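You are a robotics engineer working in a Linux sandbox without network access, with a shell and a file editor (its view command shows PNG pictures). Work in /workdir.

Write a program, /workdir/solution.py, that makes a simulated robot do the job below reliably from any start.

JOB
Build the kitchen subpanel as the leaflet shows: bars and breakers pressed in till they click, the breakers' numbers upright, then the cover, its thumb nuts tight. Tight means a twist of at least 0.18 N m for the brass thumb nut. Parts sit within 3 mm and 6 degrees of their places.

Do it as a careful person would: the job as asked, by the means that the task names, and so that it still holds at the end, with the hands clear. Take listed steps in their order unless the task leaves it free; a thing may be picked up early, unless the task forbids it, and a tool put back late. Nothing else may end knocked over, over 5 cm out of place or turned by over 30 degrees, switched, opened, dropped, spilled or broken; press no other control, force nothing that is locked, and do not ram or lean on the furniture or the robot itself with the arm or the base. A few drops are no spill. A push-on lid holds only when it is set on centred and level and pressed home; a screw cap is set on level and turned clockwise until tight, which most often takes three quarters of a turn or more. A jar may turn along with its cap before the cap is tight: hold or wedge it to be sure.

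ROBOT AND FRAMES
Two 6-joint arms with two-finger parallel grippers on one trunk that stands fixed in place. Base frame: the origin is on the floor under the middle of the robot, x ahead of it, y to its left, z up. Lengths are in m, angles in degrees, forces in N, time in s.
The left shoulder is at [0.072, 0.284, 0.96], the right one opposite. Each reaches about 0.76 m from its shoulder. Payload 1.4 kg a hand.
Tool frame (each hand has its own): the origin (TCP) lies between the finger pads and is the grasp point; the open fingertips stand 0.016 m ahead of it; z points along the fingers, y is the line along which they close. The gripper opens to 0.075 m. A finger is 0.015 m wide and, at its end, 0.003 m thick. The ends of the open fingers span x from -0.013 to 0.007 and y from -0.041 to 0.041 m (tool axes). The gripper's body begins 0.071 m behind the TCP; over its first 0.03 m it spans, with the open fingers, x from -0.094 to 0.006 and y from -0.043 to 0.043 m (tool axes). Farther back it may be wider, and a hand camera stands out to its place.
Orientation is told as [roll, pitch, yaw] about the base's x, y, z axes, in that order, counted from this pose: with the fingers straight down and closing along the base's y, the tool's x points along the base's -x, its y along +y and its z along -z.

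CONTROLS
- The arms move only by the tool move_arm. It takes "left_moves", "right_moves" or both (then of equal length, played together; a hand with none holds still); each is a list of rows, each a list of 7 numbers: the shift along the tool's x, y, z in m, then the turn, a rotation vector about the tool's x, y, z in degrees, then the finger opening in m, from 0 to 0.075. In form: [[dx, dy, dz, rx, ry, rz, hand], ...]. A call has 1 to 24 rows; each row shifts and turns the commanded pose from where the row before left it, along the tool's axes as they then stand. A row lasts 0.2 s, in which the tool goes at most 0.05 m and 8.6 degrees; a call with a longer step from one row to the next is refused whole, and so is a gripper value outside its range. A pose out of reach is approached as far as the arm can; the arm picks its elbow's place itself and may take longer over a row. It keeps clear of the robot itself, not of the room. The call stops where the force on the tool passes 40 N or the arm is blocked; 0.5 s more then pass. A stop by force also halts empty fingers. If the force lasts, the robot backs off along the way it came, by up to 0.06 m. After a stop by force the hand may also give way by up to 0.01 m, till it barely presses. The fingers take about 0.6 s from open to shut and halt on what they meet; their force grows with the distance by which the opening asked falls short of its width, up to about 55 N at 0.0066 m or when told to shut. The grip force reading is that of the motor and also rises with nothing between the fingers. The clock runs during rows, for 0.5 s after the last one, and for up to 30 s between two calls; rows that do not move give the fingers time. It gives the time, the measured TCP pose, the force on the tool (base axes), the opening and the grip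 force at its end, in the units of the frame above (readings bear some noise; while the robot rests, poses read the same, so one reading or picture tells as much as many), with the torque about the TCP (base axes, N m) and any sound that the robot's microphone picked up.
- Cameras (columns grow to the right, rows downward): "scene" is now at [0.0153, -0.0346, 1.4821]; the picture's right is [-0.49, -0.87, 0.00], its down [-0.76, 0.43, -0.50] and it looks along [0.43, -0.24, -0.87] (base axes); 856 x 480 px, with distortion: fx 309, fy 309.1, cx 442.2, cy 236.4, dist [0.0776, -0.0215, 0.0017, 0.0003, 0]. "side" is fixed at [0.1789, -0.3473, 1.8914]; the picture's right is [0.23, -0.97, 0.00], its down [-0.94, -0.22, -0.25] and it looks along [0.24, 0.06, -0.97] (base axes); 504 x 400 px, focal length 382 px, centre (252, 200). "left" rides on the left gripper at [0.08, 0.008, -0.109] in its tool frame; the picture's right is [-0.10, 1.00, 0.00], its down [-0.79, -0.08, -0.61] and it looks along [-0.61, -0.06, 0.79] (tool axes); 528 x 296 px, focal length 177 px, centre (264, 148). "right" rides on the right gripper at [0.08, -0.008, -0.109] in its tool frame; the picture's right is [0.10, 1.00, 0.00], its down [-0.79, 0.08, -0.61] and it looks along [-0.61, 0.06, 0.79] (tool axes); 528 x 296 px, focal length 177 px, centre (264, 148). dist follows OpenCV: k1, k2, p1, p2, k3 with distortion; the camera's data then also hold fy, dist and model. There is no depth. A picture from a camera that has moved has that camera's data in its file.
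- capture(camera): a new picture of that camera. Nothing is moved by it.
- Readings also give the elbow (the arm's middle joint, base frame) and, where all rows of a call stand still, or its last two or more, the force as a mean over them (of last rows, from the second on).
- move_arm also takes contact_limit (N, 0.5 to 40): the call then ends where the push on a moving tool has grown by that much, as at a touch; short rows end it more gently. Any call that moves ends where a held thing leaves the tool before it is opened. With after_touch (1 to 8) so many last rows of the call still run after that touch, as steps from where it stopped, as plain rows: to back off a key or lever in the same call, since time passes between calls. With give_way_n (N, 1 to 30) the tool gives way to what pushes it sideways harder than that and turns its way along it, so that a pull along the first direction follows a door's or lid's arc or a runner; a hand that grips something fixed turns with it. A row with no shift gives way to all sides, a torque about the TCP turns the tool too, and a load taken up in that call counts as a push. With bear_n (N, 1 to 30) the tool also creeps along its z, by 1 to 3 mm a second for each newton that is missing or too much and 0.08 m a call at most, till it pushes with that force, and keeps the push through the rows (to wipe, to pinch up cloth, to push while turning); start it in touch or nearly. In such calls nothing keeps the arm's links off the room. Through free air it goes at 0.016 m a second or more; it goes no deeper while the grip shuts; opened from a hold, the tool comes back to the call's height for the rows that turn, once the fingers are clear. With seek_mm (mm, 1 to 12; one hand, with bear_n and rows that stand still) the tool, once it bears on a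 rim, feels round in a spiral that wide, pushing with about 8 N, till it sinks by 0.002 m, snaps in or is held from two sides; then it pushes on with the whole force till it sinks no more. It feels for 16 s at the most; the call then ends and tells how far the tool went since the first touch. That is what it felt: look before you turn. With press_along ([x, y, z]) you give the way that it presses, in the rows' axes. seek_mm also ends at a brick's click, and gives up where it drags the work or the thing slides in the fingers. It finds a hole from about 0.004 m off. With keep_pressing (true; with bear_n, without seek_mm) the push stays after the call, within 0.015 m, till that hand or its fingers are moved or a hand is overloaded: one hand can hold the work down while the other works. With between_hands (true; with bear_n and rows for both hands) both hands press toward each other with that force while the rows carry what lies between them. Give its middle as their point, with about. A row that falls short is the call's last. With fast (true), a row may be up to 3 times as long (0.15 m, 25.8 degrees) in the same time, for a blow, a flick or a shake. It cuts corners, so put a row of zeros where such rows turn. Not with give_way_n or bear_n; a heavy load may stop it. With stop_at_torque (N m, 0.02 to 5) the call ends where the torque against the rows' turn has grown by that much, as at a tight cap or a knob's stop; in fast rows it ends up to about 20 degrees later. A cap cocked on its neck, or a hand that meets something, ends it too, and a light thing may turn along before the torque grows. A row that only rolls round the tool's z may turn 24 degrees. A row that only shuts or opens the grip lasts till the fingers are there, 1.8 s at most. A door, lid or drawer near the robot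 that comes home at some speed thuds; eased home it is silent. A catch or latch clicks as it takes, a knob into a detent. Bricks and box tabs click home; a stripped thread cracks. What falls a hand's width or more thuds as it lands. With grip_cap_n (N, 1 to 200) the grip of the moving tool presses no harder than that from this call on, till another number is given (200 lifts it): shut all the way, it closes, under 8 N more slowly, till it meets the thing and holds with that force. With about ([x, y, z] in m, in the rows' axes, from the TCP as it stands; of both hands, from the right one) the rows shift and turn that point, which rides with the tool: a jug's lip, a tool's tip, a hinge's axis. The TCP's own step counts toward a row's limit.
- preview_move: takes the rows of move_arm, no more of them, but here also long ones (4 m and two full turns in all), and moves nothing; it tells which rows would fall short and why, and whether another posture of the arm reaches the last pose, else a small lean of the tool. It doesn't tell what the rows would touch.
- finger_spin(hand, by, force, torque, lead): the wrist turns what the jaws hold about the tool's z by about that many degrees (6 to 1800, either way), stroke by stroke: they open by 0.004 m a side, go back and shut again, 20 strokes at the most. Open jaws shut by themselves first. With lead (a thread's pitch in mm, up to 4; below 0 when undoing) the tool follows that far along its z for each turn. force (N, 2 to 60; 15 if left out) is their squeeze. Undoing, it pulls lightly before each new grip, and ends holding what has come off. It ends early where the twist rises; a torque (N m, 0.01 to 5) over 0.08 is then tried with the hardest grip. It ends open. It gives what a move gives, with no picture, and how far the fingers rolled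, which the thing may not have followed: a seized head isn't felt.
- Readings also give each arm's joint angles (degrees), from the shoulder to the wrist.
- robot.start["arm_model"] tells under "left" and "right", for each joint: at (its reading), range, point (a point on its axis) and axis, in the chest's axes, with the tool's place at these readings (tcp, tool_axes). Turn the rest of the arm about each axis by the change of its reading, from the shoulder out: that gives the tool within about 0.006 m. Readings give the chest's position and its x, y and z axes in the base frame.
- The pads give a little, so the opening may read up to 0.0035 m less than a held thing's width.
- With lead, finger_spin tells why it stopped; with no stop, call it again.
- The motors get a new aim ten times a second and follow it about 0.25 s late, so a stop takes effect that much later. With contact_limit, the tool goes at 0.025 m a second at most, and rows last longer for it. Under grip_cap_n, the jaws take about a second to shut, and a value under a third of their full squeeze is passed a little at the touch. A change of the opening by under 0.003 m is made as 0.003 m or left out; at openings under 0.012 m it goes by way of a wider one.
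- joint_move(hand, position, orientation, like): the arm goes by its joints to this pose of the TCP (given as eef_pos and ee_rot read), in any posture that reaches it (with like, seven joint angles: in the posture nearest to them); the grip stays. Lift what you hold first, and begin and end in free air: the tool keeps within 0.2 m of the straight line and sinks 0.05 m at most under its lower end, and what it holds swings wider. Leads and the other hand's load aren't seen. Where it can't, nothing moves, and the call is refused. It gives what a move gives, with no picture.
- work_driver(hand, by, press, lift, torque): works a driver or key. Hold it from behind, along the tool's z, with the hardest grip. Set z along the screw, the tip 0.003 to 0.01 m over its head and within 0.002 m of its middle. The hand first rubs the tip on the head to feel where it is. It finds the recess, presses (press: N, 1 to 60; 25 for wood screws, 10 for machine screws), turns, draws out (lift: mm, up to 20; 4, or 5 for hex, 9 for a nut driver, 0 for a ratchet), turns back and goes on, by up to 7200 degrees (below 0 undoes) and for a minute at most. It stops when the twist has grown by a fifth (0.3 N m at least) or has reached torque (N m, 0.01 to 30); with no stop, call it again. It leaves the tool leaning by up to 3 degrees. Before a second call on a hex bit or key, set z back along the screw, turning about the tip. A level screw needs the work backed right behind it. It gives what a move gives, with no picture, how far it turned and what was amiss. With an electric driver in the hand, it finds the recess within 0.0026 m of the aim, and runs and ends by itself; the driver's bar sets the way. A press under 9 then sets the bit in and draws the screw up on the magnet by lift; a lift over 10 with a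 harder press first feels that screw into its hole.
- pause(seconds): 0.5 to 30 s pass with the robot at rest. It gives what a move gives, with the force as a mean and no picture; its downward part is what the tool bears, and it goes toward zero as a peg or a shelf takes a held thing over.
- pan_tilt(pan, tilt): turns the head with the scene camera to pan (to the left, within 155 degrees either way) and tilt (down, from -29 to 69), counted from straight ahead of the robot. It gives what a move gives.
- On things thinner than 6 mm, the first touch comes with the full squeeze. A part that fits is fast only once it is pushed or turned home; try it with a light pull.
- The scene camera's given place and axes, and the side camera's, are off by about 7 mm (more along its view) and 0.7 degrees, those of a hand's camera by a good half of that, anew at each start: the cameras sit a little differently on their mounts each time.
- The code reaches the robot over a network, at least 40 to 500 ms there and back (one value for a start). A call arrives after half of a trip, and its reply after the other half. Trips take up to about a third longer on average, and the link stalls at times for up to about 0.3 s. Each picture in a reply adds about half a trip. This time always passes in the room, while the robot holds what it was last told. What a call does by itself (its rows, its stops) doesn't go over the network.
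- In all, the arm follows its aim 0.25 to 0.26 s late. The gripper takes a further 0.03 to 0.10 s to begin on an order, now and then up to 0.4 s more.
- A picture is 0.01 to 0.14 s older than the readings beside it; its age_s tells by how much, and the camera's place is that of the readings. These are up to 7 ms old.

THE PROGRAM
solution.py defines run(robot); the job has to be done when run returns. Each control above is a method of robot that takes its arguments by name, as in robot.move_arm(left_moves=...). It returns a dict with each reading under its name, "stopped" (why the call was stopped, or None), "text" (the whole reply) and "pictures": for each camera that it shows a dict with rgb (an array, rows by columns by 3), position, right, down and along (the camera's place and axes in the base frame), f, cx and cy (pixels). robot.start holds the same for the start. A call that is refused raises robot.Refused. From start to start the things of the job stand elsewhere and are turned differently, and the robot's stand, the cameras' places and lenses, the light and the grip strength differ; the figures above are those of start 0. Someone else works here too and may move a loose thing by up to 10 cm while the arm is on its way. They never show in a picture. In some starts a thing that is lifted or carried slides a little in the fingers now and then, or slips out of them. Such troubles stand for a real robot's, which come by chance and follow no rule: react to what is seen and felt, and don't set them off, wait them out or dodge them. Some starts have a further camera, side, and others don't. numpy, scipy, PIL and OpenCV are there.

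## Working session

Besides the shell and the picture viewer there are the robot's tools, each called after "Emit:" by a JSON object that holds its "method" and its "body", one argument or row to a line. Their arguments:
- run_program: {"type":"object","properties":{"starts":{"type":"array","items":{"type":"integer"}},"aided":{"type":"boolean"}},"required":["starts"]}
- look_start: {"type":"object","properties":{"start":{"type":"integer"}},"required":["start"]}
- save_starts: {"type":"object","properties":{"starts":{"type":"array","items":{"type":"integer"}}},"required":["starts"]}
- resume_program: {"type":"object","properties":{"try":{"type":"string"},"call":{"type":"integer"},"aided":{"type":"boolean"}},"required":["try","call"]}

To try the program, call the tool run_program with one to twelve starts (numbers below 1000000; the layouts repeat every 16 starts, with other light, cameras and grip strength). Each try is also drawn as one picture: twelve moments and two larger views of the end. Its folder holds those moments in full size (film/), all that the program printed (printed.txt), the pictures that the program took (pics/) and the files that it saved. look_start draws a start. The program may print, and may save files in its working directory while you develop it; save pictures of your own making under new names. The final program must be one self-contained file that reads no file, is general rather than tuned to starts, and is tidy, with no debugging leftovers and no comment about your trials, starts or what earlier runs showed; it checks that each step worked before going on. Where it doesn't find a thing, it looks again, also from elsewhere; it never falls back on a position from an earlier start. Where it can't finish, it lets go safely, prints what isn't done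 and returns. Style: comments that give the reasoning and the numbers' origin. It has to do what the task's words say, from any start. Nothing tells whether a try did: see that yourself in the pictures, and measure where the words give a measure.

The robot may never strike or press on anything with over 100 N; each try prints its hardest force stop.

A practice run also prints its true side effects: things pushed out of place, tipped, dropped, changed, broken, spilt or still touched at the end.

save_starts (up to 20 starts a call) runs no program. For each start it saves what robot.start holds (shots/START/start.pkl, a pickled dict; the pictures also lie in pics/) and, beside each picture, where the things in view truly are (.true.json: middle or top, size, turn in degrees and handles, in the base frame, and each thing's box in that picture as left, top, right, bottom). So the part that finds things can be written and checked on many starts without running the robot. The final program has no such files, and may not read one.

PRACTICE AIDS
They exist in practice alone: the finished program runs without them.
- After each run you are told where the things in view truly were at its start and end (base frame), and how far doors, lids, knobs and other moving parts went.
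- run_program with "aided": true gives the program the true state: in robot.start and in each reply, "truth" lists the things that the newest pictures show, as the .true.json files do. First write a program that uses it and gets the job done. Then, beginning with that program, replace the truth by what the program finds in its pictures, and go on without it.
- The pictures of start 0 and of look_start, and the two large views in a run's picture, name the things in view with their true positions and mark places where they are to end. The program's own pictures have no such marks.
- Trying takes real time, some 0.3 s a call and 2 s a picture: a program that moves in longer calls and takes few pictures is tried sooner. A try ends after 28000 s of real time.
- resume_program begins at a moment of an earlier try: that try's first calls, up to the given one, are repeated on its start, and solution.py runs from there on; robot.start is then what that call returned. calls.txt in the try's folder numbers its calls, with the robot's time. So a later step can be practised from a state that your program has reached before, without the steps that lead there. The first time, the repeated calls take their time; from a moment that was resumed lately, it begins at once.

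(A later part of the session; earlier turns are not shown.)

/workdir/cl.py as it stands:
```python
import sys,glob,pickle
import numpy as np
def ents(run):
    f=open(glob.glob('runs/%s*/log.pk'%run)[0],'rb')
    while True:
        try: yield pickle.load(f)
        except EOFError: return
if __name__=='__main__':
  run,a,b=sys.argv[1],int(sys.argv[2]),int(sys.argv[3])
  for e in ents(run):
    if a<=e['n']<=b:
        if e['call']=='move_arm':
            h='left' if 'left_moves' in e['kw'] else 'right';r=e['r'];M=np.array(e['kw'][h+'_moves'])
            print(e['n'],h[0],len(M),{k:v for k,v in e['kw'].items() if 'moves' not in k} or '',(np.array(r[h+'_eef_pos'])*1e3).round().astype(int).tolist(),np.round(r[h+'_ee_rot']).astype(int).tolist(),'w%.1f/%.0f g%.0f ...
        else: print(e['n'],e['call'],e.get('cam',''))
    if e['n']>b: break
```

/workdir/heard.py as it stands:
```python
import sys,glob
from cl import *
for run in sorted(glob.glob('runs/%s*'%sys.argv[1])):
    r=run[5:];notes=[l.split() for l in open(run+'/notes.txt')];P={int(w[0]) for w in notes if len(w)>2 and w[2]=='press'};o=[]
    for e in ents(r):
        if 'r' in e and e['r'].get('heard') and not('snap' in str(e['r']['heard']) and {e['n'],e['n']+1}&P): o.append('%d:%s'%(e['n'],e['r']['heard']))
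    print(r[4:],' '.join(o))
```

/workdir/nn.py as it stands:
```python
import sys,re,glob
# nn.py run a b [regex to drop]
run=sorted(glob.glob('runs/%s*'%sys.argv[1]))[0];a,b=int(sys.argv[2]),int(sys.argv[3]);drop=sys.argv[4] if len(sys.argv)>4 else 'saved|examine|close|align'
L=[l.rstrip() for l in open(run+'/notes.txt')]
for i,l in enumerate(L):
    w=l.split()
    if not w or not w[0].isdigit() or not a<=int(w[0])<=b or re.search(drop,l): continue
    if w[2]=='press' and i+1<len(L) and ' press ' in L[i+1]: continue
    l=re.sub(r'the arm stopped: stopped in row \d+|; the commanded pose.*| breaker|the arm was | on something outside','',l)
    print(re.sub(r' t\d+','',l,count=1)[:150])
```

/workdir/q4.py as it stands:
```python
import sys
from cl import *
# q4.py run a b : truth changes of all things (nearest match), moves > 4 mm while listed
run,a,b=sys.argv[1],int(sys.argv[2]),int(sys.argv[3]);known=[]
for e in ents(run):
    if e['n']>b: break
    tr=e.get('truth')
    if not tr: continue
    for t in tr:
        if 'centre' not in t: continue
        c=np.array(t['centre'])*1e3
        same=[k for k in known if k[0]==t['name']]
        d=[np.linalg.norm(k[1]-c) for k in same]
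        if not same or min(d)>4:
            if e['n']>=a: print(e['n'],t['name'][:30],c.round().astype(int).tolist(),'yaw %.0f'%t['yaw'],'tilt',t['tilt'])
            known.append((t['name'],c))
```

```bash
cd /workdir && python ev.py 049_start144 | cut -c1-2500; python heard.py 049_start144 2>&1 | tail -30 | cut -c1-300
```

```text
049_start144 45:GRSlz20/70Erx50/50E d 74:rake[144-103][-54-140] d 110:REUrx20/20U d 130:BLUry50/40Erz60/60E d 157:rake[139-177][-119-11] d 190:GRErx80/19U P10* 228:NEUrx10/10U P24* 282:NESly45/45Srz40/50Erx50/40Urx10/10U dx3 P15* 379:GRSrz50/40Ery50/40Ury20/20U dx3 P24* 460:REUry0/0Ury30/30U dx2 P14* 515:REUrx40/40Ury20/20U d P24* 568:RESrx0/0Srx50/40Ury20/20U dx2 674:NOTFAST P24* 691:BLUry20/20U P23* 735:BLEry40/50Ury20/20U d P15* 807:drag 821:BLSrz50/50Srx50/40Ury20/20U dx4 P15* 915:WHSrx50/40Ury20/20U d P14* 982:drag 995:WHSrx50/40Ury20/20U d P24* 1067:MEND P30 1081:MEND P29 1097:MEND P30 1113:MEND P30 1126:MEND P30 1143:MEND P30 1160:MEND P30 1178:MEND P30 1191:MEND P19 1206:MEND P29 1224:MEND P30 1240:MEND P30 1255:MEND P28 1271:MEND P30 1286:MEND P30 1301:MEND P30 1318:MEND P29 1333:MEND P30 1349:MEND P30 1361:MEND P26 1374:MEND P29 1390:MEND P29 1404:MEND P30 1418:MEND P29 1438:MEND P28 1451:MEND P30 1468:MEND P30 1484:MEND P30 1502:MEND P29 1518:MEND P30 1531:MEND P30 1547:MEND P20 1565:MEND P29 1578:MEND P29 1593:MEND P30 1608:MEND P30 1625:MEND P28 1642:MEND P30 1659:MEND P30 1672:MEND P30 1691:MEND P29 1708:MEND P30 1725:MEND P30 1739:MEND P23 1759:MEND P29 1775:MEND P29 1791:MEND P30 1808:FAILED 1809:end 

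start144 1039:pop 1625:pop 1626:snap 1791:pop 1792:snap
```

```bash
cd /workdir && python q4.py 049_start144 1030 1070 | cut -c1-200 | head -30; grep -n "MEND\|press " runs/049_start144/notes.txt | awk '$1+0>0' | grep -A0 MEND | cut -c1-80 | awk '{print $1,$4,$5,$6,$7,$8}' | tr '\n' ';' | cut -c1-2500
```

```text
1040 white breaker [547, -290, 806] yaw -90 tilt 3
1046 white breaker [551, -290, 795] yaw -90 tilt 2
1059 white breaker [550, -289, 780] yaw -91 tilt 0
425:1067 blue breaker [558 -315] ;--     ;434:1081 blue breaker [558 -264] ;--     ;443:1097 white breaker [558 -289] ;--     ;452:1113 red breaker [558 -239] ;--     ;461:1126 neutral bar [490 -258] ;--     ;470:1143 red breaker [558 -213] ;--     ;479:1160 blue breaker [558 -315] ;--     ;488:1178 blue breaker [558 -264] ;--     ;497:1191 ground bar [626 -200] ;--     ;506:1206 green breaker [558 -175] ;--     ;515:1224 white breaker [558 -289] ;--     ;524:1240 red breaker [558 -239] ;--     ;533:1255 white breaker [558 -137] ;--     ;542:1271 neutral bar [490 -258] ;--     ;551:1286 red breaker [558 -213] ;--     ;560:1301 neutral bar [490 -142] ;--     ;569:1318 blue breaker [558 -112] ;--     ;578:1333 blue breaker [558 -315] ;--     ;587:1349 blue breaker [558 -264] ;--     ;596:1361 ground bar [626 -200] ;--     ;605:1374 green breaker [558 -175] ;--     ;614:1390 red breaker [558 -86] ;--     ;623:1404 white breaker [558 -289] ;--     ;632:1418 red breaker [558 -239] ;--     ;641:1438 white breaker [558 -137] ;--     ;650:1451 neutral bar [490 -258] ;--     ;659:1468 red breaker [558 -213] ;--     ;668:1484 neutral bar [490 -142] ;--     ;677:1502 blue breaker [558 -112] ;--     ;686:1518 blue breaker [558 -315] ;--     ;695:1531 blue breaker [558 -264] ;--     ;704:1547 ground bar [626 -200] ;--     ;713:1565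 green breaker [558 -175] ;--     ;722:1578 red breaker [558 -86] ;--     ;731:1593 white breaker [558 -289] ;--     ;740:1608 red breaker [558 -239] ;--     ;749:1625 white breaker [558 -137] ;--     ;758:1642 neutral bar [490 -258] ;--     ;767:1659 red breaker [558 -213] ;--     ;776:1672 neutral bar [490 -142] ;--     ;785:1691 blue breaker [558 -112] ;--     ;794:1708 blue breaker [558 -315] ;--     ;803:1725 blue breaker [558 -264] ;--     ;812:1739 ground bar [626 -200] ;--     ;821:1759 green breaker [558 -175] ;--     ;830:1775 red breaker [558 -86] ;--     ;839:1791 white breaker [558 -289] ;
```

```bash
cd /workdir && cat src/cell.py; grep -n "latched" src/*.py | grep -v work.py; ls runs/049_start144; tail -40 runs/049_start144/printed.txt | cut -c1-250
```

```text
from colours import *
from devlog import *  #dev


class Thing:
    """A part: its pose T (None: not known), and whether it is fitted."""

    def __init__(self, name, T=None):
        self.name, self.T, self.home = name, T, False
        self.lead = 0.0  # by how much the pictures so far favour this way to lie over the next best
        self.strayed, self.pulled = False, 0  # whether it has been lost, and how often it has been dragged
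        self.pressed, self.turned = 0, 0  # how often it has been pressed again, and by how many degrees screwed down
        self.mishaps = 0.0  # per grasp: how much went wrong with it or one like it

    kind = property(lambda self: KINDS[self.name])
    shape = property(lambda self: self.kind.shape)
    middle = property(lambda self: apply(self.T, self.kind.middle))
    resting = property(lambda self: self.kind.resting(self.T))

    def blame(self, g, amount):
        """Makes grasp number g dearer, and those within some 30 degrees and 2 cm of it."""
        tools = self.kind.tools[:, :3] / (1, 1, 1, 0.03)
        self.mishaps = self.mishaps + amount * np.exp(-2 * ((tools - tools[g]) ** 2).sum((1, 2)))


def planar(T, shift, turn, tip=0.0):
    """Prior spread (columns of a twist in T's axes) of a thing that rests on a level face."""
    R = T[:3, :3].T
    return np.block([[R * (shift, shift, tip * 0.03), np.zeros((3, 3))], [np.zeros((3, 3)), R * (tip, tip, turn)]])


def diagonal(*roots):
    return scipy.linalg.block_diag(*roots)


def loose(shift, turn):
    return np.diag([shift] * 3 + [rad(turn)] * 3)


class Cell:
    """The robot, what is known of the bench, and the moves and looks that all steps are made of."""

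    def __init__(self, robot):
        self.robot, self.box, self.things, self.bench_colours = Listener(robot), None, [], {}
        self.arms = [Arm(self.robot, "left"), Arm(self.robot, "right")]
        # The thing in a hand, and the tool's pose in that thing's frame: as last seen, and as it was gripped.
        self.held = self.grasp = self.anchor = None
        self.down, self.slid = None, False  # the way its weight pulled when it was lifted (tool axes), and whether it followed
        self.arm, self.origin = self.arms[0], None  # the arm that moved last, and where it took the thing
        self.phantoms = []  # where a closer look showed that a thing is not
        self.daring = 0.0  # by how much a grasp may be tighter than usual, when no other is left

    foot = property(lambda self: inv(self.grasp)[:3, 3])
    clicked = property(lambda self: [t for t in self.things if t.home and t.name.endswith(("bar", "breaker"))])

    def solids(self, *without):
        top = [block("bench", (1000 * BENCH_FRONT, 250), 950, (-50, 0))]
        return [(top, self.box), (BOX_SOLID, self.box), (TRUNK, np.eye(4))] + [([b], self.box) for b in FURNISHINGS] + [
            (t.kind.blocks, t.T) for t in self.things if t.T is not None and t is not self.held and t not in without]

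    def balls(self, arm):
        balls = hand_balls(arm.width)
        if self.held and arm.load:
            load = apply(inv(self.grasp), lattice(self.held.shape.low, self.held.shape.high, 0.025))
            # The way it hangs in the fingers is uncertain by two degrees or so.
            balls = np.r_[balls, np.c_[load, 0.04 * np.linalg.norm(load - PAD, axis=1)]]
        return balls

    def park(self, arm):
        goal = rad([65 if arm.hand == "left" else -65, -10, 10, -8, 0, 0])
        if np.abs(arm.joints() - goal).max() > rad(10):
            if self.box is None:
                arm.follow([np.r_[arm.joints()[0], goal[1:]], goal])
            else:
                self.travel(arm, goal)

    def travel(self, arm, goal, vias=()):
        """Goes to these joint angles by way of the others, with the other arm out of the way."""
        if abs(goal[0] - rad(65 if arm.hand == "left" else -65)) > 1e-9:
            self.park(self.arms[1 - self.arms.index(arm)])
        self.arm, arm.fix = arm, np.eye(4)
        marks = [arm.joints(), *vias, goal]
        legs = [route(arm, start, end, self.solids(), self.balls(arm)) for start, end in zip(marks, marks[1:])]
        if None not in legs:
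            arm.follow(sum(legs, []))
        elif vias:
            self.travel(arm, goal)
        else:
            raise Setback("no clear way for the arm")

    def viewpoint(self, arm, target, eye, roll=None, room=0.029):
        """Joint angles that bring the camera near the eye point, with the target above the fingers in its picture."""
        rng = np.random.default_rng(0)
        eyes = eye + rng.normal(size=(6000, 3)) * rng.uniform(0, 0.12, (6000, 1))
        sight = target - eyes
        sight /= np.linalg.norm(sight, axis=1, keepdims=True)
        right = np.cross(rng.normal(size=sight.shape), sight)
        right /= np.linalg.norm(right, axis=1, keepdims=True)
        T = pose(eyes, np.stack([right, np.cross(sight, right), sight], -1) @ rot(0, rad(-21))) @ inv(arm.mount)
        joints, spare = arm.solve(T)
        cost = np.linalg.norm(eyes - eye, axis=1) + 0.03 * strain(joints, spare) + 0.01 * np.abs(joints[:, 4])
        cost += 0.01 * np.abs(joints[:, 5]) if roll is None else 0.05 * np.abs(joints[:, 5] - roll)
        order = np.argsort(cost)[:min(300, np.isfinite(cost).sum())]
        balls = self.balls(arm)
        clear = order[clearance(apply(T[order], balls[:, :3]), balls[:, 3], self.solids() + self.unseen()) > room]
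        return joints[clear[0]] if len(clear) else None

    def unseen(self):
        """Till all things are found, the whole bench counts as covered to the height of the tallest."""
        known = self.things and all(t.T is not None for t in self.things)
        return [] if known else [([block("bench", 250, 950, (0, 105))], self.box)]

    def scene(self, cam=None, arm=None):
        """All placed things as (shape, pose), the box first, and the Things that go with them."""
        if self.held and arm:
            self.held.T = cam.T @ inv(arm.mount) @ inv(self.grasp)
        placed = [t for t in self.things if t.T is not None and (arm or t is not self.held)]
        return [(BOX, self.box)] + [(t.shape, t.T) for t in placed], [None] + placed

    def locate(self, arm, cam, shift=0.003, turn=0.5):
        """Corrects the camera's pose by the box and what is fixed in it, if enough of that shows."""
        shapes, things = self.scene(cam, arm)
        guess, fixed = cam.T, [k for k, t in enumerate(things) if t is None or t.home]
        # The cover's holes leave it a millimetre or two of play on the studs.
        cover = [k for k in fixed[1:] if things[k].name == "cover"]
        fit = Fit(cam, shapes, fixed, cover, diagonal(loose(shift, turn), *[planar(self.box, 0.0012, rad(0.3)) for _ in cover]), BENCH)
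        self.last_locate = (fit.count, max(fit.share[0], fit.borne), fit.x * 1e3, fit.share[0], fit.borne)  #dev
        if fit.count < 150 or max(fit.share[0], fit.borne) < 0.4:
            cam.T = guess
            return None
        arm.learn(cam.T, fit.spread[:6, :6])
        arm.believe(cam.T)
        return fit

    def calibrate(self, arm):
        """Four views of the box from different postures give the camera's mount and the joints' offsets."""
        side, views = 1 if arm.hand == "left" else -1, []
        for dx, dy, height, roll in ((-0.15, 0.1, 0.32, 0), (-0.05, 0.15, 0.27, 70), (-0.2, 0, 0.24, -60), (0, 0.05, 0.29, 0)):
            joints = self.viewpoint(arm, apply(self.box, (0, 0, 0.03)), apply(self.box, (dx, side * dy, height)), side * rad(roll))
            if joints is not None:
                self.travel(arm, joints)
                views.append((arm.picture(), arm.read, arm.play))
        arm.mount = true_mount(arm.hand, [v[0] for v in views], arm.width)
        for k, (cam, arm.read, arm.play) in enumerate(views):
            arm.fix = np.eye(4)
            cam.T = arm.tool() @ arm.mount
            hide_gripper(cam, arm.mount, arm.width)
            self.locate(arm, cam, *((0.015, 2.5) if k == 0 else (0.007, 1.2)))
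        return [v[0] for v in views]

    def refit(self, arm, cam, thing, shift=0.004, turn=4, tip=0.0):
        """Refines the pose of a resting thing in a picture. Returns the share of its edges that were found."""
        shapes, things = self.scene(cam, arm)
        k = things.index(thing)
        fit = Fit(cam, shapes, [k], [k], diagonal(np.zeros((6, 0)), planar(thing.T, shift, rad(turn), rad(tip))), BENCH)
        thing.T = fit.things[k][1]
        return fit
src/arm.py:29:        self.robot, self.start, self.Refused, self.latched = robot, robot.start, robot.Refused, 0
src/arm.py:34:            self.latched += str(reply.get("heard")).count("snap") - str(reply.get("heard")).count("pop")
src/devlog.py:32:    r=C.robot;C.robot=None;C.ledger=r.latched
src/devlog.py:48:    C=pickle.load(open('/workdir/runs/%s/c/%d.cell'%(run,n),'rb'));robot.n=n;C.robot=robot=Listener(robot);robot.latched=C.__dict__.get('ledger',len(C.clicked))
c
calls.txt
film
film.png
log.pk
m
notes.txt
pics
printed.txt
snap.pk
solution.py
1808 t3693 11 white breaker FAILED
1809 t3697 end 1 latched 11
```

```bash
cd /workdir && cat cl.py | head -20; cat q3.py; sed -n 20,60p src/arm.py; grep -n "snap\|pop" runs/049_start144/calls.txt | head -30 | cut -c1-200
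```

```text
import sys,glob,pickle
import numpy as np
def ents(run):
    f=open(glob.glob('runs/%s*/log.pk'%run)[0],'rb')
    while True:
        try: yield pickle.load(f)
        except EOFError: return
if __name__=='__main__':
  run,a,b=sys.argv[1],int(sys.argv[2]),int(sys.argv[3])
  for e in ents(run):
    if a<=e['n']<=b:
        if e['call']=='move_arm':
            h='left' if 'left_moves' in e['kw'] else 'right';r=e['r'];M=np.array(e['kw'][h+'_moves'])
            print(e['n'],h[0],len(M),{k:v for k,v in e['kw'].items() if 'moves' not in k} or '',(np.array(r[h+'_eef_pos'])*1e3).round().astype(int).tolist(),np.round(r[h+'_ee_rot']).astype(int).tolist(),'w%.1f/%.0f g%.0f'%(r[h+'_gripper_width']*1e3,M[-1,6]*1e3,r[h+'_gripper_force']),'F',np.round(r[h+'_ft_force']).astype(int).tolist(),r.get('heard') or '',(r['stopped'] or '')[11:70])
        else: print(e['n'],e['call'],e.get('cam',''))
    if e['n']>b: break
import sys
from cl import *
# q3.py run name x y a b : truth of the named thing nearest (x,y) mm at captures a..b
run,name,x,y,a,b=sys.argv[1:3]+list(map(float,sys.argv[3:7]));prev=None
for e in ents(run):
    if a<=e['n']<=b and e.get('truth'):
        c=[t for t in e['truth'] if name in t['name'] and 'centre' in t]
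        if c:
            t=min(c,key=lambda t:np.hypot(t['centre'][0]*1e3-x,t['centre'][1]*1e3-y));s='%s yaw %.0f tilt %s z %s'%([round(v*1e3) for v in t['centre']],t['yaw'],t['tilt'],[round(v*1e3) for v in t['foot_top_z']])
            if s!=prev: print(e['n'],s)
            prev=s
    if e['n']>b: break

class Stopped(Setback):
    """The robot ended a move early."""


class Listener:
    """The robot, with a count of the latches that hold: each snaps as it takes and pops as it lets go."""

    def __init__(self, robot):
        self.robot, self.start, self.Refused, self.latched = robot, robot.start, robot.Refused, 0

    def __getattr__(self, control):
        def call(**arguments):
            reply = getattr(self.robot, control)(**arguments)
            self.latched += str(reply.get("heard")).count("snap") - str(reply.get("heard")).count("pop")
            return reply
        return call


class Arm:
    """One arm: turns its readings into true poses, and true poses into rows of move_arm."""

    def __init__(self, robot, hand):
        self.robot, self.hand, self.mount = robot, hand, mount(hand)
        # Unknown and learnt from pictures: six joint offsets and the shift of the arm's base.
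        self.bias, self.doubt = np.zeros(9), np.diag(np.r_[rad([2.0] * 6), [0.015] * 3] ** 2)
        self.fix, self.play = np.eye(4), np.zeros(6)
        self.load = 0.0  # the opening at which the fingers hold something
        self.wound = np.zeros(6)  # what the command has been moved on by without the tool following
        self.read = self.aim = reading(robot.start, hand)
        self.take(robot.start)
        self.opening = min(self.width, 0.075)

    def take(self, reply):
        read = reading(reply, self.hand)
        self.play = np.clip(self.play + read - self.read, -SLACK, SLACK)
        self.read, self.reply, self.width = read, reply, reply[self.hand + "_gripper_width"]
        self.force = np.array(reply.get(self.hand + "_mean force", reply[self.hand + "_ft_force"]))

    def joints(self):
        return self.read - self.play + self.bias[:6]
```

```bash
cd /workdir && cat > q5.py <<'E'
import sys
from cl import *
run=sys.argv[1];ns=list(map(int,sys.argv[2:]))
for e in ents(run):
    if e.get('r') and e['r'].get('heard') and ('snap' in e['r']['heard'] or 'pop' in e['r']['heard']): print(e['n'],e['r']['heard'],end='; ')
    if e.get('truth') and ns and e['n']>=ns[0]:
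        ns.pop(0);print('\n@',e['n'])
        for t in sorted(e['truth'],key=lambda t:t.get('centre',[0,0])[1]):
            if 'centre' in t and ('breaker' in t['name'] or 'bar' in t['name']): print('  ',t['name'][:7],t['centre'],t['yaw'],t['tilt'],t['foot_top_z'])
E
python q5.py 049_start144 1035 1800
```

```text
224 snap; 277 snap; 375 snap; 456 snap; 511 snap; 564 snap; 687 snap; 731 snap; 803 snap; 911 snap; 978 snap; 
@ 1035
   blue br [0.55, -0.314, 0.779] -90.0 0 [0.744, 0.813]
   white b [0.551, -0.29, 0.852] -90.0 9 [0.816, 0.889]
   blue br [0.55, -0.263, 0.779] -91.0 0 [0.744, 0.813]
   short n [0.482, -0.258, 0.766] 90.0 0 [0.754, 0.778]
   red bre [0.55, -0.238, 0.779] -90.0 0 [0.744, 0.813]
   red bre [0.55, -0.213, 0.779] -90.0 0 [0.744, 0.813]
   long br [0.618, -0.2, 0.766] -90.0 0 [0.754, 0.778]
   wide gr [0.55, -0.175, 0.779] -90.0 0 [0.744, 0.813]
   short n [0.482, -0.142, 0.766] 90.0 0 [0.754, 0.778]
   white b [0.55, -0.137, 0.779] -90.0 0 [0.744, 0.813]
   blue br [0.55, -0.111, 0.779] -90.0 0 [0.744, 0.813]
   red bre [0.55, -0.086, 0.779] -90.0 0 [0.744, 0.813]
1039 pop; 1065 snap; 1625 pop; 1626 snap; 1791 pop; 1792 snap; 
```

```bash
cd /workdir && python cl.py 049_start144 1037 1041 | cut -c1-200; python cl.py 049_start144 1063 1067 | cut -c1-200;python cl.py 049_start144 1621 1628 | cut -c1-200; python cl.py 049_start144 1788 1793 | cut -c1-200; python nn.py 049_start144 1606 1630 | cut -c1-200; python - <<'E'
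from cl import *
import os
os.chdir('/workdir')
last=None
for e in ents('049_start144'):
    if e['n'] in (1039,1065,1625,1626): print(e['n'],e['r'].get('text','')[-300:])
    if e.get('truth'): last=e
print(last['n'])
for t in sorted(last['truth'],key=lambda t:t.get('centre',[0,0])[1]):
    if 'centre' in t and ('breaker' in t['name'] or 'bar' in t['name']): print('  ',t['name'][:7],t['centre'],t['yaw'],t['tilt'],t['foot_top_z'])
E
```

```text
1037 r 2  [553, -295, 868] [7, -16, -3] w24.1/0 g55 F [-5, 1, 0]  
1038 r 3  [555, -301, 868] [6, -16, -2] w24.1/0 g55 F [-8, 3, 0]  
1039 r 8  [552, -293, 836] [0, -15, 0] w24.1/0 g55 F [1, 0, 0] pop 
1040 capture right
1041 r 1  [551, -292, 823] [0, -15, 0] w24.1/0 g55 F [3, 0, -1]  
1063 r 4  [547, -291, 820] [1, -13, 3] w17.9/18 g0 F [-1, 0, 6]  
1064 r 16  [547, -291, 820] [1, -13, 2] w17.9/18 g0 F [-2, 1, 8]  
1065 r 22  [547, -291, 819] [1, -13, 2] w17.9/18 g0 F [3, 1, 9] snap 
1066 r 1  [548, -290, 819] [1, -14, 3] w17.9/18 g0 F [2, 0, 4]  
1067 r 2  [546, -291, 841] [1, -13, 2] w17.9/18 g0 F [1, 0, -2]  
1621 r 6  [545, -243, 818] [-2, -14, 0] w17.1/18 g0 F [-2, 0, 9]  
1622 r 24  [541, -243, 813] [-2, -13, 0] w17.1/18 g0 F [0, 0, 28]  
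1623 r 9  [546, -244, 819] [-2, -14, 0] w17.1/18 g0 F [0, 0, 9]  
1624 r 1  [546, -244, 820] [-1, -14, 0] w17.1/18 g0 F [-4, -1, 2]  
1625 r 2  [547, -244, 843] [-2, -14, 0] w17.1/18 g0 F [-1, 0, -2] pop 
1626 r 1  [548, -243, 843] [-2, -14, 0] w17.1/18 g0 F [0, 0, -2] snap 
1627 r 5  [556, -142, 847] [0, -20, 0] w17.1/18 g0 F [2, 1, 2]  
1628 capture right
1788 r 24  [541, -92, 818] [-2, -21, -1] w17.1/18 g0 F [3, 2, 2]  row 11 (right hand): the arm was blocked (hand on something
1789 r 24  [541, -92, 818] [-2, -22, -1] w17.1/18 g0 F [1, 1, 5]  row 13 (right hand): the arm was blocked (hand on something
1790 r 1  [541, -92, 818] [-2, -22, -1] w17.1/18 g0 F [0, 0, 4]  
1791 r 2  [534, -94, 832] [-3, -20, -1] w17.1/18 g0 F [3, 2, -3] pop 
1792 r 1  [535, -95, 832] [-3, -20, -1] w17.1/18 g0 F [0, 0, -2] snap 
1793 r 8  [554, -295, 848] [0, -17, -1] w17.1/18 g0 F [0, 0, 2]  
1606 press 30.0 [5 1 -61] [0.8 -2.0] [30 30 30 30 30] stopped in row 12 (right hand): blocked (hand)
1608 MEND red [558 -239]
1608 fingertip cost 4.2 [-5 0 61] 0
1611 seated [0.1 0.1 0.1 0.5 -0.1 -0.9] [0.86 0.75 0.58 0.66] [0.72 0.61 0.51 0.51] True right lean 16 T[-0.1 0.3 0.4]
1617 landed [-0.8 -0.4 -0.1 -1.6 -1.4 -0.2]
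1623 press 30.0 [6 1 -61] [-0.4 0.9] [30 30 30 30 30] None
1625 MEND white [558 -137]
1625 fingertip cost 4.5 [-5 0 61] 0
1628 seated [0.7 -0.4 -0.4 -0.4 -0.2 -0.0] [0.80 0.64 0.59 0.70] [0.78 0.65 0.54 0.57] True right lean 20 T[-0.5 -0.3 0.9]
1039 joint angles: [0.9, 51.1, 0.0, 63.3, 50.8, 90.6, 1.1]
right_elbow: [0.2848, -0.296, 1.1259]
right joints allow a turn about the tool's z of: [120.0, -120.0]
chest position: [-0.0, 0.0002, 0.9602]
chest axes: [[1.0, 0.0, 0.0], [0.0, 1.0, 0.0], [0.0, 0.0, 1.0]]
head pan, tilt: [-37.9, 52.0]
heard: pop
1065 52.6, 0.0, 64.4, 49.8, 89.0, -1.6]
right_elbow: [0.2899, -0.2961, 1.1199]
right joints allow a turn about the tool's z of: [120.0, -120.0]
chest position: [-0.0002, 0.0003, 0.9602]
chest axes: [[1.0, 0.0, 0.0002], [0.0, 1.0, -0.0001], [-0.0002, 0.0001, 1.0]]
head pan, tilt: [-37.9, 52.0]
heard: snap
1625 , 51.6, 0.0, 60.7, 54.0, 93.3, 7.3]
right_elbow: [0.2849, -0.2719, 1.1239]
right joints allow a turn about the tool's z of: [110.0, -130.0]
chest position: [-0.0, 0.0002, 0.9602]
chest axes: [[1.0, 0.0, 0.0], [0.0, 1.0, 0.0], [0.0, 0.0, 1.0]]
head pan, tilt: [-37.9, 52.0]
heard: pop
stops so far: 39
1626  51.6, 0.0, 60.7, 54.0, 93.3, 7.3]
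right_elbow: [0.2849, -0.2719, 1.1239]
right joints allow a turn about the tool's z of: [110.0, -130.0]
chest position: [-0.0, 0.0002, 0.9602]
chest axes: [[1.0, 0.0, 0.0], [0.0, 1.0, 0.0], [0.0, 0.0, 1.0]]
head pan, tilt: [-37.9, 52.0]
heard: snap
stops so far: 39
1794
   blue br [0.55, -0.314, 0.779] -90.0 0 [0.744, 0.813]
   white b [0.55, -0.289, 0.779] -91.0 0 [0.744, 0.813]
   blue br [0.55, -0.263, 0.779] -91.0 0 [0.744, 0.813]
   short n [0.482, -0.258, 0.766] 90.0 0 [0.754, 0.778]
   red bre [0.55, -0.238, 0.778] -90.0 0 [0.744, 0.813]
   red bre [0.55, -0.213, 0.779] -90.0 0 [0.744, 0.813]
   long br [0.618, -0.2, 0.766] -90.0 0 [0.754, 0.778]
   wide gr [0.55, -0.175, 0.779] -90.0 0 [0.744, 0.813]
   short n [0.482, -0.142, 0.766] 90.0 0 [0.754, 0.778]
   white b [0.55, -0.136, 0.779] -90.0 0 [0.744, 0.813]
   blue br [0.55, -0.111, 0.779] -90.0 0 [0.744, 0.813]
   red bre [0.55, -0.086, 0.778] -90.0 0 [0.744, 0.813]
```

```bash
cd /workdir && cat src/tap.py; cat src/devlog.py | head -40; for r in 144 146 147 148 151 152 153 154 155 157 158; do python heard.py 049_start$r 2>&1 | tail -1 | cut -c1-200; done; python ev.py 049_start158 | cut -c1-2500; python ev.py 049_start147 | cut -c1-2500
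```

```text
"""Development only: records calls and pictures."""
import pickle,zlib,time
import numpy as np
class Tap:
    def __init__(s,r):
        s.r=r;s.start=r.start;s.Refused=r.Refused;s.last=r.start;s.f=open('log.pk','wb');s.tag='';s.truth=None;s.n=0;s.t0=time.time();s.limit=1e9;s.slim={k:v for k,v in r.start.items() if k not in('pictures','truth')}
    def note(s,**kw):
        pickle.dump(dict(kw,n=s.n),s.f);s.f.flush()
    def __getattr__(s,name):
        def call(**kw):
            if time.time()-s.t0>s.limit: raise TimeoutError('wall limit')
            r=getattr(s.r,name)(**kw);s.n+=1
            if name=='capture':
                s.truth=r.get('truth')
                s.note(call=name,cam=kw['camera'],tag=s.tag,pic=r['pictures'][kw['camera']],truth=r.get('truth'),last=s.slim,heard=r.get('heard'))
            else:
                s.slim={k:v for k,v in r.items() if k not in('pictures','truth')};s.last=r
                s.note(call=name,tag=s.tag,kw=kw,r=s.slim)
            return r
        return call
"""Development only: notes and marked-up pictures."""
from colours import *
import os,time,resource
class D: robot=None;n=0;f=None
def six(T): return np.r_[T[:3,3]*1e3,np.degrees(logm(T[:3,:3]))]
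def fmt(v,n=1): return '['+' '.join('%.*f'%(n,x) for x in np.ravel(v))+']'
def mmd(v): return fmt(np.asarray(v)*[1e3,1e3,1e3,57.3,57.3,57.3])
def note(*a,loud=False):
    s='%d t%.0f '%(D.robot.n,D.robot.last['t']) if D.robot else ''
    s+=' '.join(map(str,a))
    if D.robot is None or loud: print(s,flush=True)
    if D.robot:
        D.f=D.f or open('notes.txt','w');D.f.write(s+'\n');D.f.flush()
def truly(C,thing,T):
    """truth minus belief (mm), box-relative, for the nearest true thing of that kind in the last picture"""
    tr=getattr(D.robot,'truth',None) if D.robot else None
    if not tr: return ''
    bx=TRUEBOX(C);m=apply(bx@inv(C.box)@T,thing.kind.middle)
    c=[np.array(t['centre'])-m for t in tr if thing.name.split()[0] in t['name'] and 'centre' in t]
    return 'T'+fmt(min(c,key=np.linalg.norm)*1e3) if c else ''
def TRUEBOX(C): return pose((*(C.box[:2,3]/.05).round()*.05,.73))
def show(cell,cam,poses=(),thing=None,arm=None):
    if D.robot is None: return
    shapes=[(BOX,cell.box)]+[(t.shape,t.T) for t in cell.things if t.T is not None and t is not thing]+[(thing.shape,T) for T in poses]
    e=Edges(cam,shapes,range(len(shapes)),BENCH)
    im=cv2.resize(cam.rgb[:240,:,::-1] if cam.name!='scene' else cam.rgb[...,::-1],None,fx=2,fy=2,interpolation=cv2.INTER_CUBIC);im=(255*(im/255.)**.7).astype('uint8')
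    for u,w in zip(e.uv,e.which): cv2.circle(im,tuple(((u+.5)*16-4).round().astype(int)),5,(255,0,255) if w>=len(shapes)-len(poses) else (0,255,0),-1,cv2.LINE_AA,3)
    cv2.putText(im,str(D.robot.n),(5,im.shape[0]-8),0,.7,(0,255,255),2)
    os.makedirs('m',exist_ok=True);cv2.imwrite('m/%d.jpg'%D.robot.n,im)
def save(C,name):
    import pickle
    r=C.robot;C.robot=None;C.ledger=r.latched
    for a in C.arms: a.robot=None
    os.makedirs('c',exist_ok=True);pickle.dump(C,open('c/%d.cell'%D.robot.n,'wb'));note('saved',name,'cpu %.0f rss %d'%(time.process_time(),resource.getrusage(0).ru_maxrss/1024))
    C.robot=r
    for a in C.arms: a.robot=r
def snap(C,tag):
    import pickle
    r=C.robot
    if D.robot is None: return
start144 1039:pop 1625:pop 1626:snap 1791:pop 1792:snap
start146 
start147 
start148 
start151 1014:pop 1016:snap
start152 1342:pop, pop, pop 1343:snap, snap 1385:pop, pop
start153 1285:pop
start154 730:pop 731:snap
start155 
start157 
start158 76:thud
049_start158 44:GRSlz30/60Elx60/38U 54:!stopped in row 2 (left hand): th 55:!stopped in row 1 (left hand): th 65:GRSlz30/60Elx60/38U 76:!stopped in row 20 (left hand): t 86:GRSlz40/40Slz30/60Elx60/38U dx2 P11* 225:NEUlx10/11U P24* 281:NESlz40/50Elx60/30Ulx20/20U dx2 P21* 359:GRSrz50/40Ery40/50Uly30/30U 374:!stopped in row 4 (right hand): t 384:GRSrz50/40Ery40/50Uly30/30U dx2 435:!grasp doesn't suit place s d 448:GRUly30/30U 461:!grasp doesn't suit place s d 474:GRUly30/30U 493:!grasp doesn't suit place s d 510:GRUly30/30U 521:!grasp doesn't suit place d 535:GRUly30/30U s 550:!grasp doesn't suit place s d 566:GRUly30/30U s d P21* 614:RESrx0/0Srx50/40Uly30/30U dx3 P23* 695:RESrz50/40Ely50/40U d P19* 760:RESrz10/10Srx50/40Uly40/40U dx2 P11* 848:THUry45/45U d 872:BLSrz10/10Srx50/40Uly30/30U dx2 P14* 960:BLSrz30/60Ery50/40U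 d P24* 1061:BLSrz20/70Ery50/40U d 1090:!stopped in row 24 (right hand):  P26 1116:NOTFAST P22 1134:NOTFAST P24 1149:NOTFAST 1151:BLUry48/40U dx4 P20* 1248:WHUry0/0Uly30/30U d 1274:!stopped in row 2 (left hand): th 1275:!stopped in row 1 (left hand): th 1285:WHUly30/30U P27 1360:NOTFASTx15 1570:FAILED 1572:NOMOVEx4 1643:WHUlx24/30Ury40/40U d P20* 1711:end 

049_start147 43:GRSrz30/60Erx50/65E d 69:rake[1855][-49204] d 106:GRErx30/30Elz70/71E d 134:rake[156154][-109180] d 170:GRErx60/30Urx20/25U d P15* 230:NESlz30/60Elx40/50Urx10/11U dx2 279:!stopped in row 10 (right hand):  304:NEUrx10/11U s 369:!bar doesn't find its pocket dx2 391:NEUrx10/11U 417:NEErx56/30U 421:replan 423:NEErz19/20Erx50/40Urx10/10U 450:NEUrx41/11U 453:replan 455:NEUrx10/11U 515:!bar doesn't find its pocket d 529:NEUrx10/10U 532:replan 534:NEUrx10/10U sx8 598:!bar doesn't find its pocket s d 612:NEUrx10/11U 615:replan 617:NEUrx10/11U 643:NEErx51/10U 689:NEErx50/40Urx20/20U 706:NEErx39/30U 732:NEUrx20/20U s 793:NOTFAST 835:NESly40/40Sry50/40Urx10/11U dx2 954:!bar doesn't find its pocket d 968:NEUrx10/11U P24* 1023:NEUly17/20Urx10/10U 1026:replan 1028:NEUrx50/50Urx10/10U 1076:NEErx50/40Urx10/10U 1079:replan 1081:NEUry30/30Urx10/10U 1126:NEErx50/40Urx10/10U 1137:NEUrx44/10U 1163:NEErx49/10U 1166:replan 1209:NESly15/15Sry50/40Urx10/10U 1222:NEUly23/20Urx10/10U 1233:NOMOVE 1269:NEErx50/40Urx0/0U 1314:NESly20/20Sry50/40Urx10/10U 1327:NEUlx37/10Urx0/0U 1338:NEUrx50/50Urx10/10U 1408:NOMOVE 1444:NEErx50/40Urx0/0U 1447:replan 1449:NESrz16/50Erx50/40Urx0/0U 1460:WHSrx0/0S d 1486:NESrx53/10U 1495:!fingers missed 1499:NESrx55/10U 1508:!fingers missed 1512:NESrx55/10U 1516:replan 1518:NEErx49/10U 1563:NEErx40/50Urx10/10U 1566:hidden 1608:replan 1610:NEErx50/40Urx10/10U 1655:NEErx40/50Urx10/10U 1700:NEErx50/40Urx0/0U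 1745:NEErx60/30Urx0/0U 1790:NEErz20/20Erx40/50Urx10/10U 1835:NEErx50/40Urx10/10U 1861:NEErx51/10U 1873:NEUlx38/30Urx10/10U 1919:NEErz30/30Erx60/30U 1965:NESly20/20Sry50/40Urx10/10U 
```

```bash
cd /workdir && cat heard.py; python - <<'E'
from cl import *
for run in ['049_start151','049_start152','049_start153','049_start154','049_start144']:
    L=[(e['n'],e['call'],e.get('heard') if e['call']=='capture' else e['r'].get('heard'),e['r']['t'] if 'r' in e else None) for e in ents(run)]
    print(run,'captures with sound',[(n,h) for n,c,h,t in L if c=='capture' and h])
    for i,(n,c,h,t) in enumerate(L):
        if h and 'pop' in h: print('  ',[(n,c[:4],h,t) for n,c,h,t in L[i-1:i+4]])
E
python nn.py 049_start153 1270 1330 | cut -c1-160 | head -20; python nn.py 049_start152 1335 1400 | cut -c1-160 | head -30
```

```text
import sys,glob
from cl import *
for run in sorted(glob.glob('runs/%s*'%sys.argv[1])):
    r=run[5:];notes=[l.split() for l in open(run+'/notes.txt')];P={int(w[0]) for w in notes if len(w)>2 and w[2]=='press'};o=[]
    for e in ents(r):
        if 'r' in e and e['r'].get('heard') and not('snap' in str(e['r']['heard']) and {e['n'],e['n']+1}&P): o.append('%d:%s'%(e['n'],e['r']['heard']))
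    print(r[4:],' '.join(o))
049_start151 captures with sound []
   [(1013, 'capt', None, None), (1014, 'move', 'pop', 1973.7), (1015, 'move', None, 1974.7), (1016, 'move', 'snap', 1975.7), (1017, 'move', None, 1976.7)]
049_start152 captures with sound []
   [(1341, 'move', None, 2718.8), (1342, 'move', 'pop, pop, pop', 2720.0), (1343, 'move', 'snap, snap', 2722.0), (1344, 'move', None, 2724.1), (1345, 'move', None, 2725.7)]
   [(1384, 'move', None, 2824.9), (1385, 'move', 'pop, pop', 2827.0), (1386, 'move', None, 2828.2), (1387, 'move', None, 2829.6), (1388, 'pan_', None, 2831.0)]
049_start153 captures with sound []
   [(1284, 'move', None, 2767.8), (1285, 'move', 'pop', 2770.2), (1286, 'capt', None, None), (1287, 'move', None, 2773.6), (1288, 'move', None, 2774.8)]
049_start154 captures with sound []
   [(729, 'move', None, 1322.6), (730, 'move', 'pop', 1323.6), (731, 'move', 'snap', 1324.6), (732, 'capt', None, None), (733, 'move', None, 1327.6)]
049_start144 captures with sound []
   [(1038, 'move', None, 1916.4), (1039, 'move', 'pop', 1918.8), (1040, 'capt', None, None), (1041, 'move', None, 1921.4), (1042, 'move', None, 1922.6)]
   [(1624, 'move', None, 3280.0), (1625, 'move', 'pop', 3281.2), (1626, 'move', 'snap', 3282.9), (1627, 'move', None, 3284.8), (1628, 'capt', None, None)]
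   [(1790, 'move', None, 3653.8), (1791, 'move', 'pop', 3655.0), (1792, 'move', 'snap', 3656.6), (1793, 'move', None, 3659.2), (1794, 'capt', None, None)]
1276 gripped [0.8 1.4 1.9 -0.2 -0.1 0.1] w 24.1 of 24.6, open 45 [0 0 16]
1277 carry to 0 0.0
1279 watch [17.7 0.9 55.1 -1.4 -6.5 0.7] held 0.56 [-1.1 -0.1 -0.7 -0.7 -0.4 0.5]  2518 0.66 T[-1.8 -0.1 1.6]
1281 watch [-0.3 -0.8 0.2 0.2 -0.0 0.1] held 0.57 [-1.0 -0.1 -0.8 -0.7 -0.5 0.7]  2725 0.63 T[-1.9 -0.5 1.9]
1283 edge down [-0.9 -1.6 -0.5 -0.2 0.3 -0.2]
1284 edge across [-0.5 2.7 0.4 0.5 0.1 -0.2]
1285 between [-2.1 2.2 -2.9 0.1 0.5 0.2]
1286 watch [-1.6 2.1 30.7 -0.7 0.0 -0.3] held 0.38 [-1.0 -0.2 -0.3 -0.2 -0.3 0.1]  3012 0.60 T[-1.0 -1.0 1.8]
1292 watch [-0.8 1.4 -0.7 -0.4 -0.4 -0.3] held 0.45 [-1.3 -0.0 -0.1 -0.2 0.2 0.2]  2973 0.59 T[-1.6 -1.1 1.2]
1295 fingertip cost 3.5 [1 0 61] 5
1298 seated [0.5 -0.0 0.9 0.3 -0.3 0.6] [0.67 0.50 0.43 0.60] [0.66 0.59 0.66 0.43] True left lean 10 T[-0.4 -0.3 0.6]
1304 landed [2.1 -0.2 0.5 -0.2 -0.8 1.6]
1305 press 15.0 [-3 1 -62] [-0.8 0.2] [15 15 15 15 15] None snap
1307 MEND blue [500 341]
1307 fingertip cost 3.6 [1 0 61] 5
1310 seated [-0.1 0.6 0.1 0.1 -0.0 -0.1] [0.79 0.64 0.47 0.73] [0.60 0.53 0.52 0.48] True left lean 10 T[0.1 -0.4 -0.6]
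1313 landed [-3.6 0.2 -0.9 -0.1 0.4 -0.6]
1315 press 24.0 [3 -1 -60] [-0.1 -0.4] [24 24 24 24 24] None snap
1319 review 1 1.18 []
1319 next white 5.0 0.2
1340 watch [1.3 0.6 2.6 0.0 -0.2 -0.6] held 0.52 [0.4 -0.1 0.3 -0.3 0.1 0.3]  1855 0.68 T[0.2 -0.1 -0.1]
1343 fingertip cost 6.1 [-11 0 61] -10
1346 seated [2.3 2.0 -1.8 -0.0 6.3 -0.4] [0.82 0.22 0.63 0.53] [0.73 0.46 0.44 0.41] True left lean 36 T[4.9 -1.6 -2.5]
1350 landed [0.8 0.9 -0.2 -0.0 0.4 -0.2]
1357 press 18.9 [1 -3 -60] [0.1 -0.2] [19 22 16 21 26] None
1359 NOT FAST white
1359 fingertip cost 6.1 [-11 0 61] -10
1362 seated [2.1 2.3 -1.9 0.2 6.5 -0.3] [0.88 0.33 0.68 0.50] [0.67 0.43 0.49 0.41] True left lean 36 T[4.9 -1.7 -2.4]
1366 landed [1.3 1.3 -1.6 0.3 -0.1 0.7]
1372 press 18.2 [0 -3 -58] [4.4 -1.1] [18 21 16 20 26] stopped in row 24 (left hand): blocked (hand)
1374 NOT FAST white
1374 fingertip cost 6.2 [-11 0 61] -10
1377 seated [-1.0 3.3 -0.4 0.2 6.2 -0.8] [0.64 0.12 0.55 0.42] [0.58 0.44 0.49 0.42] True left lean 36 T[8.2 -2.6 -3.9]
1385 landed [8.3 -5.9 6.8 0.2 -4.7 -2.3]
1387 NOT FAST white
1389 review 1 1.07 []
1389 fingertip cost 6.2 [-11 0 61] -10
1392 seated [-17.6 -2.9 2.3 1.4 1.6 -2.0] [0.09 0.13 0.06 0.34] [0.26 0.25 0.21 0.28] False left lean 36 T[-18.4 3.2 11.2]
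1392 seated [-19.4 -6.2 3.2 -3.1 2.2 -6.2] [-0.00 0.23 0.25 0.30] [0.45 0.32 0.53 0.44] True left lean 36 T[-17.0 4.0 10.4]
1392 NOT FAST white
1394 review 1 1.05 []
1394 fingertip cost 6.2 [-11 0 61] -10
1397 seated [-19.3 -6.3 3.9 -3.1 2.2 -6.3] [0.10 0.14 0.06 0.33 0.29] [0.24 0.27 0.24 0.30 0.45] True left lean 36 T[-17.1 4.0 9.7]
```

```bash
cd /workdir && python nn.py 049_start158 1246 1420 | cut -c1-200 | head -50; python q4.py 049_start158 1246 1600 | cut -c1-150 | head -30
```

```text
1248 review 1 1.32 []
1248 next white 6.4 0.0
1248 plan white U[428 -357]-ry0/0-U-ly30/30-U
1255 gripped [-0.3 0.1 -0.0 -0.1 0.1 -0.1] w 24.1 of 24.6, open 45 [0 0 16]
1256 carry to 0 0.0
1258 watch [8.4 -0.4 26.6 -0.4 -5.2 0.2] held 0.75 [-1.5 0.1 -0.9 0.1 4.4 -0.0]  1102 0.69 T[-0.2 -0.3 -1.0]
1263 down [3.2 -0.2 1.3 -0.2 -0.4 0.0] [3.2 -0.6 1.3 -0.4 -0.1 0.1] [4.1 -0.2 3.1 -0.4 -0.1 0.0]
1273 gripped [-0.4 -0.5 0.1 0.0 -0.1 -0.1] w 23.7 of 24.6, open 45 [0 0 16]
1274 SETBACK white stopped in row 2 (left hand): the held thing left the tool
1275 SETBACK white stopped in row 1 (left hand): the held thing left the tool
1283 review 3 1.29 []
1283 find white True 1 [-166 -105 0 0 0 -0]
1285 review 1 1.71 []
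1285 next white 5.7 0.1
1285 plan white U[434 -47]-ly30/30-U
1297 gripped [1.4 -0.4 2.1 -1.0 -0.8 0.1] w 24.1 of 24.6, open 45 [0 0 16]
1298 carry to 0 2.7
1301 watch [14.0 -8.1 57.4 -3.6 -6.4 -0.3] held 0.56 [-1.3 -0.4 -0.5 -0.4 1.0 0.0]  1750 0.80 T[-2.1 -0.6 0.3]
1307 watch [0.3 2.8 2.3 0.3 0.2 0.5] held 0.59 [-1.4 -0.3 -0.5 -0.4 1.0 -0.1]  1809 0.78 T[-1.6 -0.5 1.0]
1310 watch [1.0 0.3 1.9 -0.2 0.2 -0.4] held 0.60 [-1.4 -0.3 -0.5 -0.4 0.9 -0.1]  1798 0.77 T[-1.3 -0.3 1.3]
1312 edge down [2.7 -0.4 0.8 -0.2 0.0 -0.4]
1313 edge across [5.3 1.9 2.6 0.3 -0.9 0.3]
1314 between [-0.3 3.1 -3.6 0.2 0.4 0.5]
1315 watch [4.2 1.0 30.6 -0.7 -3.8 -0.0] held 0.47 [-0.6 -0.4 0.3 -0.2 5.3 -0.4]  2222 0.70 T[-4.5 -0.9 -0.0]
1321 watch [-5.2 1.0 -1.1 0.1 4.7 0.1] held 0.57 [-1.5 -0.2 -0.3 -0.2 0.7 -0.1]  2276 0.68 T[-1.2 -0.4 0.7]
1328 watch [1.8 0.6 2.5 -0.3 0.5 -0.1] held 0.55 [-1.8 -0.4 -0.4 -0.6 -0.6 0.1]  2037 0.68 T[-0.7 -0.3 1.0]
1335 watch [6.2 0.5 3.2 -0.4 -2.4 0.1] held 0.51 [-1.4 -0.2 -0.3 -0.4 0.8 0.2]  1932 0.67 T[-1.4 -0.2 0.4]
1342 watch [1.7 0.4 -1.5 -0.4 -0.1 0.0] held 0.53 [-1.5 -0.3 -0.2 -0.6 0.6 0.3]  2100 0.66 T[-1.2 -0.1 1.0]
1345 fingertip cost 5.0 [-11 0 61] 0
1348 seated [11.4 -0.5 2.3 -0.1 -8.0 -0.5] [0.94 0.79 1.00 0.85] [0.66 0.58 0.73 0.58] True left lean 26 T[-2.6 -0.1 1.5]
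1352 landed [0.6 0.3 1.7 0.2 -0.2 -0.1]
1354 drawn -0.2
1358 press 27.1 [8 0 -63] [3.1 0.6] [27 27 27 28 28] stopped in row 15 (left hand): blocked (hand)
1360 NOT FAST white
1360 fingertip cost 5.0 [-11 0 61] 0
1363 seated [14.1 -0.3 3.6 -0.1 -8.6 0.1] [0.87 0.77 0.93 0.73] [0.55 0.52 0.68 0.48] True left lean 26 T[-1.9 -0.2 1.3]
1369 landed [1.2 -1.1 0.4 -0.2 -1.5 0.4]
1371 drawn 0.2
1373 NOT FAST white
1373 fingertip cost 5.0 [-11 0 61] 0
1376 seated [14.4 -0.2 3.2 0.3 -8.4 -0.3] [0.89 0.77 0.98 0.75] [0.60 0.58 0.73 0.54] True left lean 26 T[-2.3 -0.1 1.6]
1383 landed [-0.0 -0.0 -0.4 0.1 -2.6 -2.4]
1385 drawn 0.1
1387 NOT FAST white
1389 review 1 1.18 []
1389 fingertip cost 5.0 [-11 0 61] 0
1392 seated [13.6 -0.3 3.8 0.1 -8.4 -0.3] [0.89 0.77 0.97 0.74] [0.60 0.56 0.73 0.57] True left lean 26 T[-1.6 -0.2 1.1]
1399 landed [0.2 0.8 -1.0 -0.8 -2.5 0.9]
1401 drawn 0.1
1403 NOT FAST white
1258 white breaker [432, -70, 790] yaw -90 tilt 5
1269 white breaker [432, -69, 764] yaw -91 tilt 0
1279 white breaker [434, -55, 764] yaw -91 tilt 0
1301 white breaker [608, 107, 853] yaw -91 tilt 6
1307 white breaker [603, 115, 857] yaw -90 tilt 7
1315 white breaker [598, 114, 809] yaw -90 tilt 2
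1321 white breaker [597, 114, 792] yaw -90 tilt 6
1328 white breaker [602, 114, 796] yaw -91 tilt 0
1348 white breaker [604, 113, 782] yaw -91 tilt 6
```

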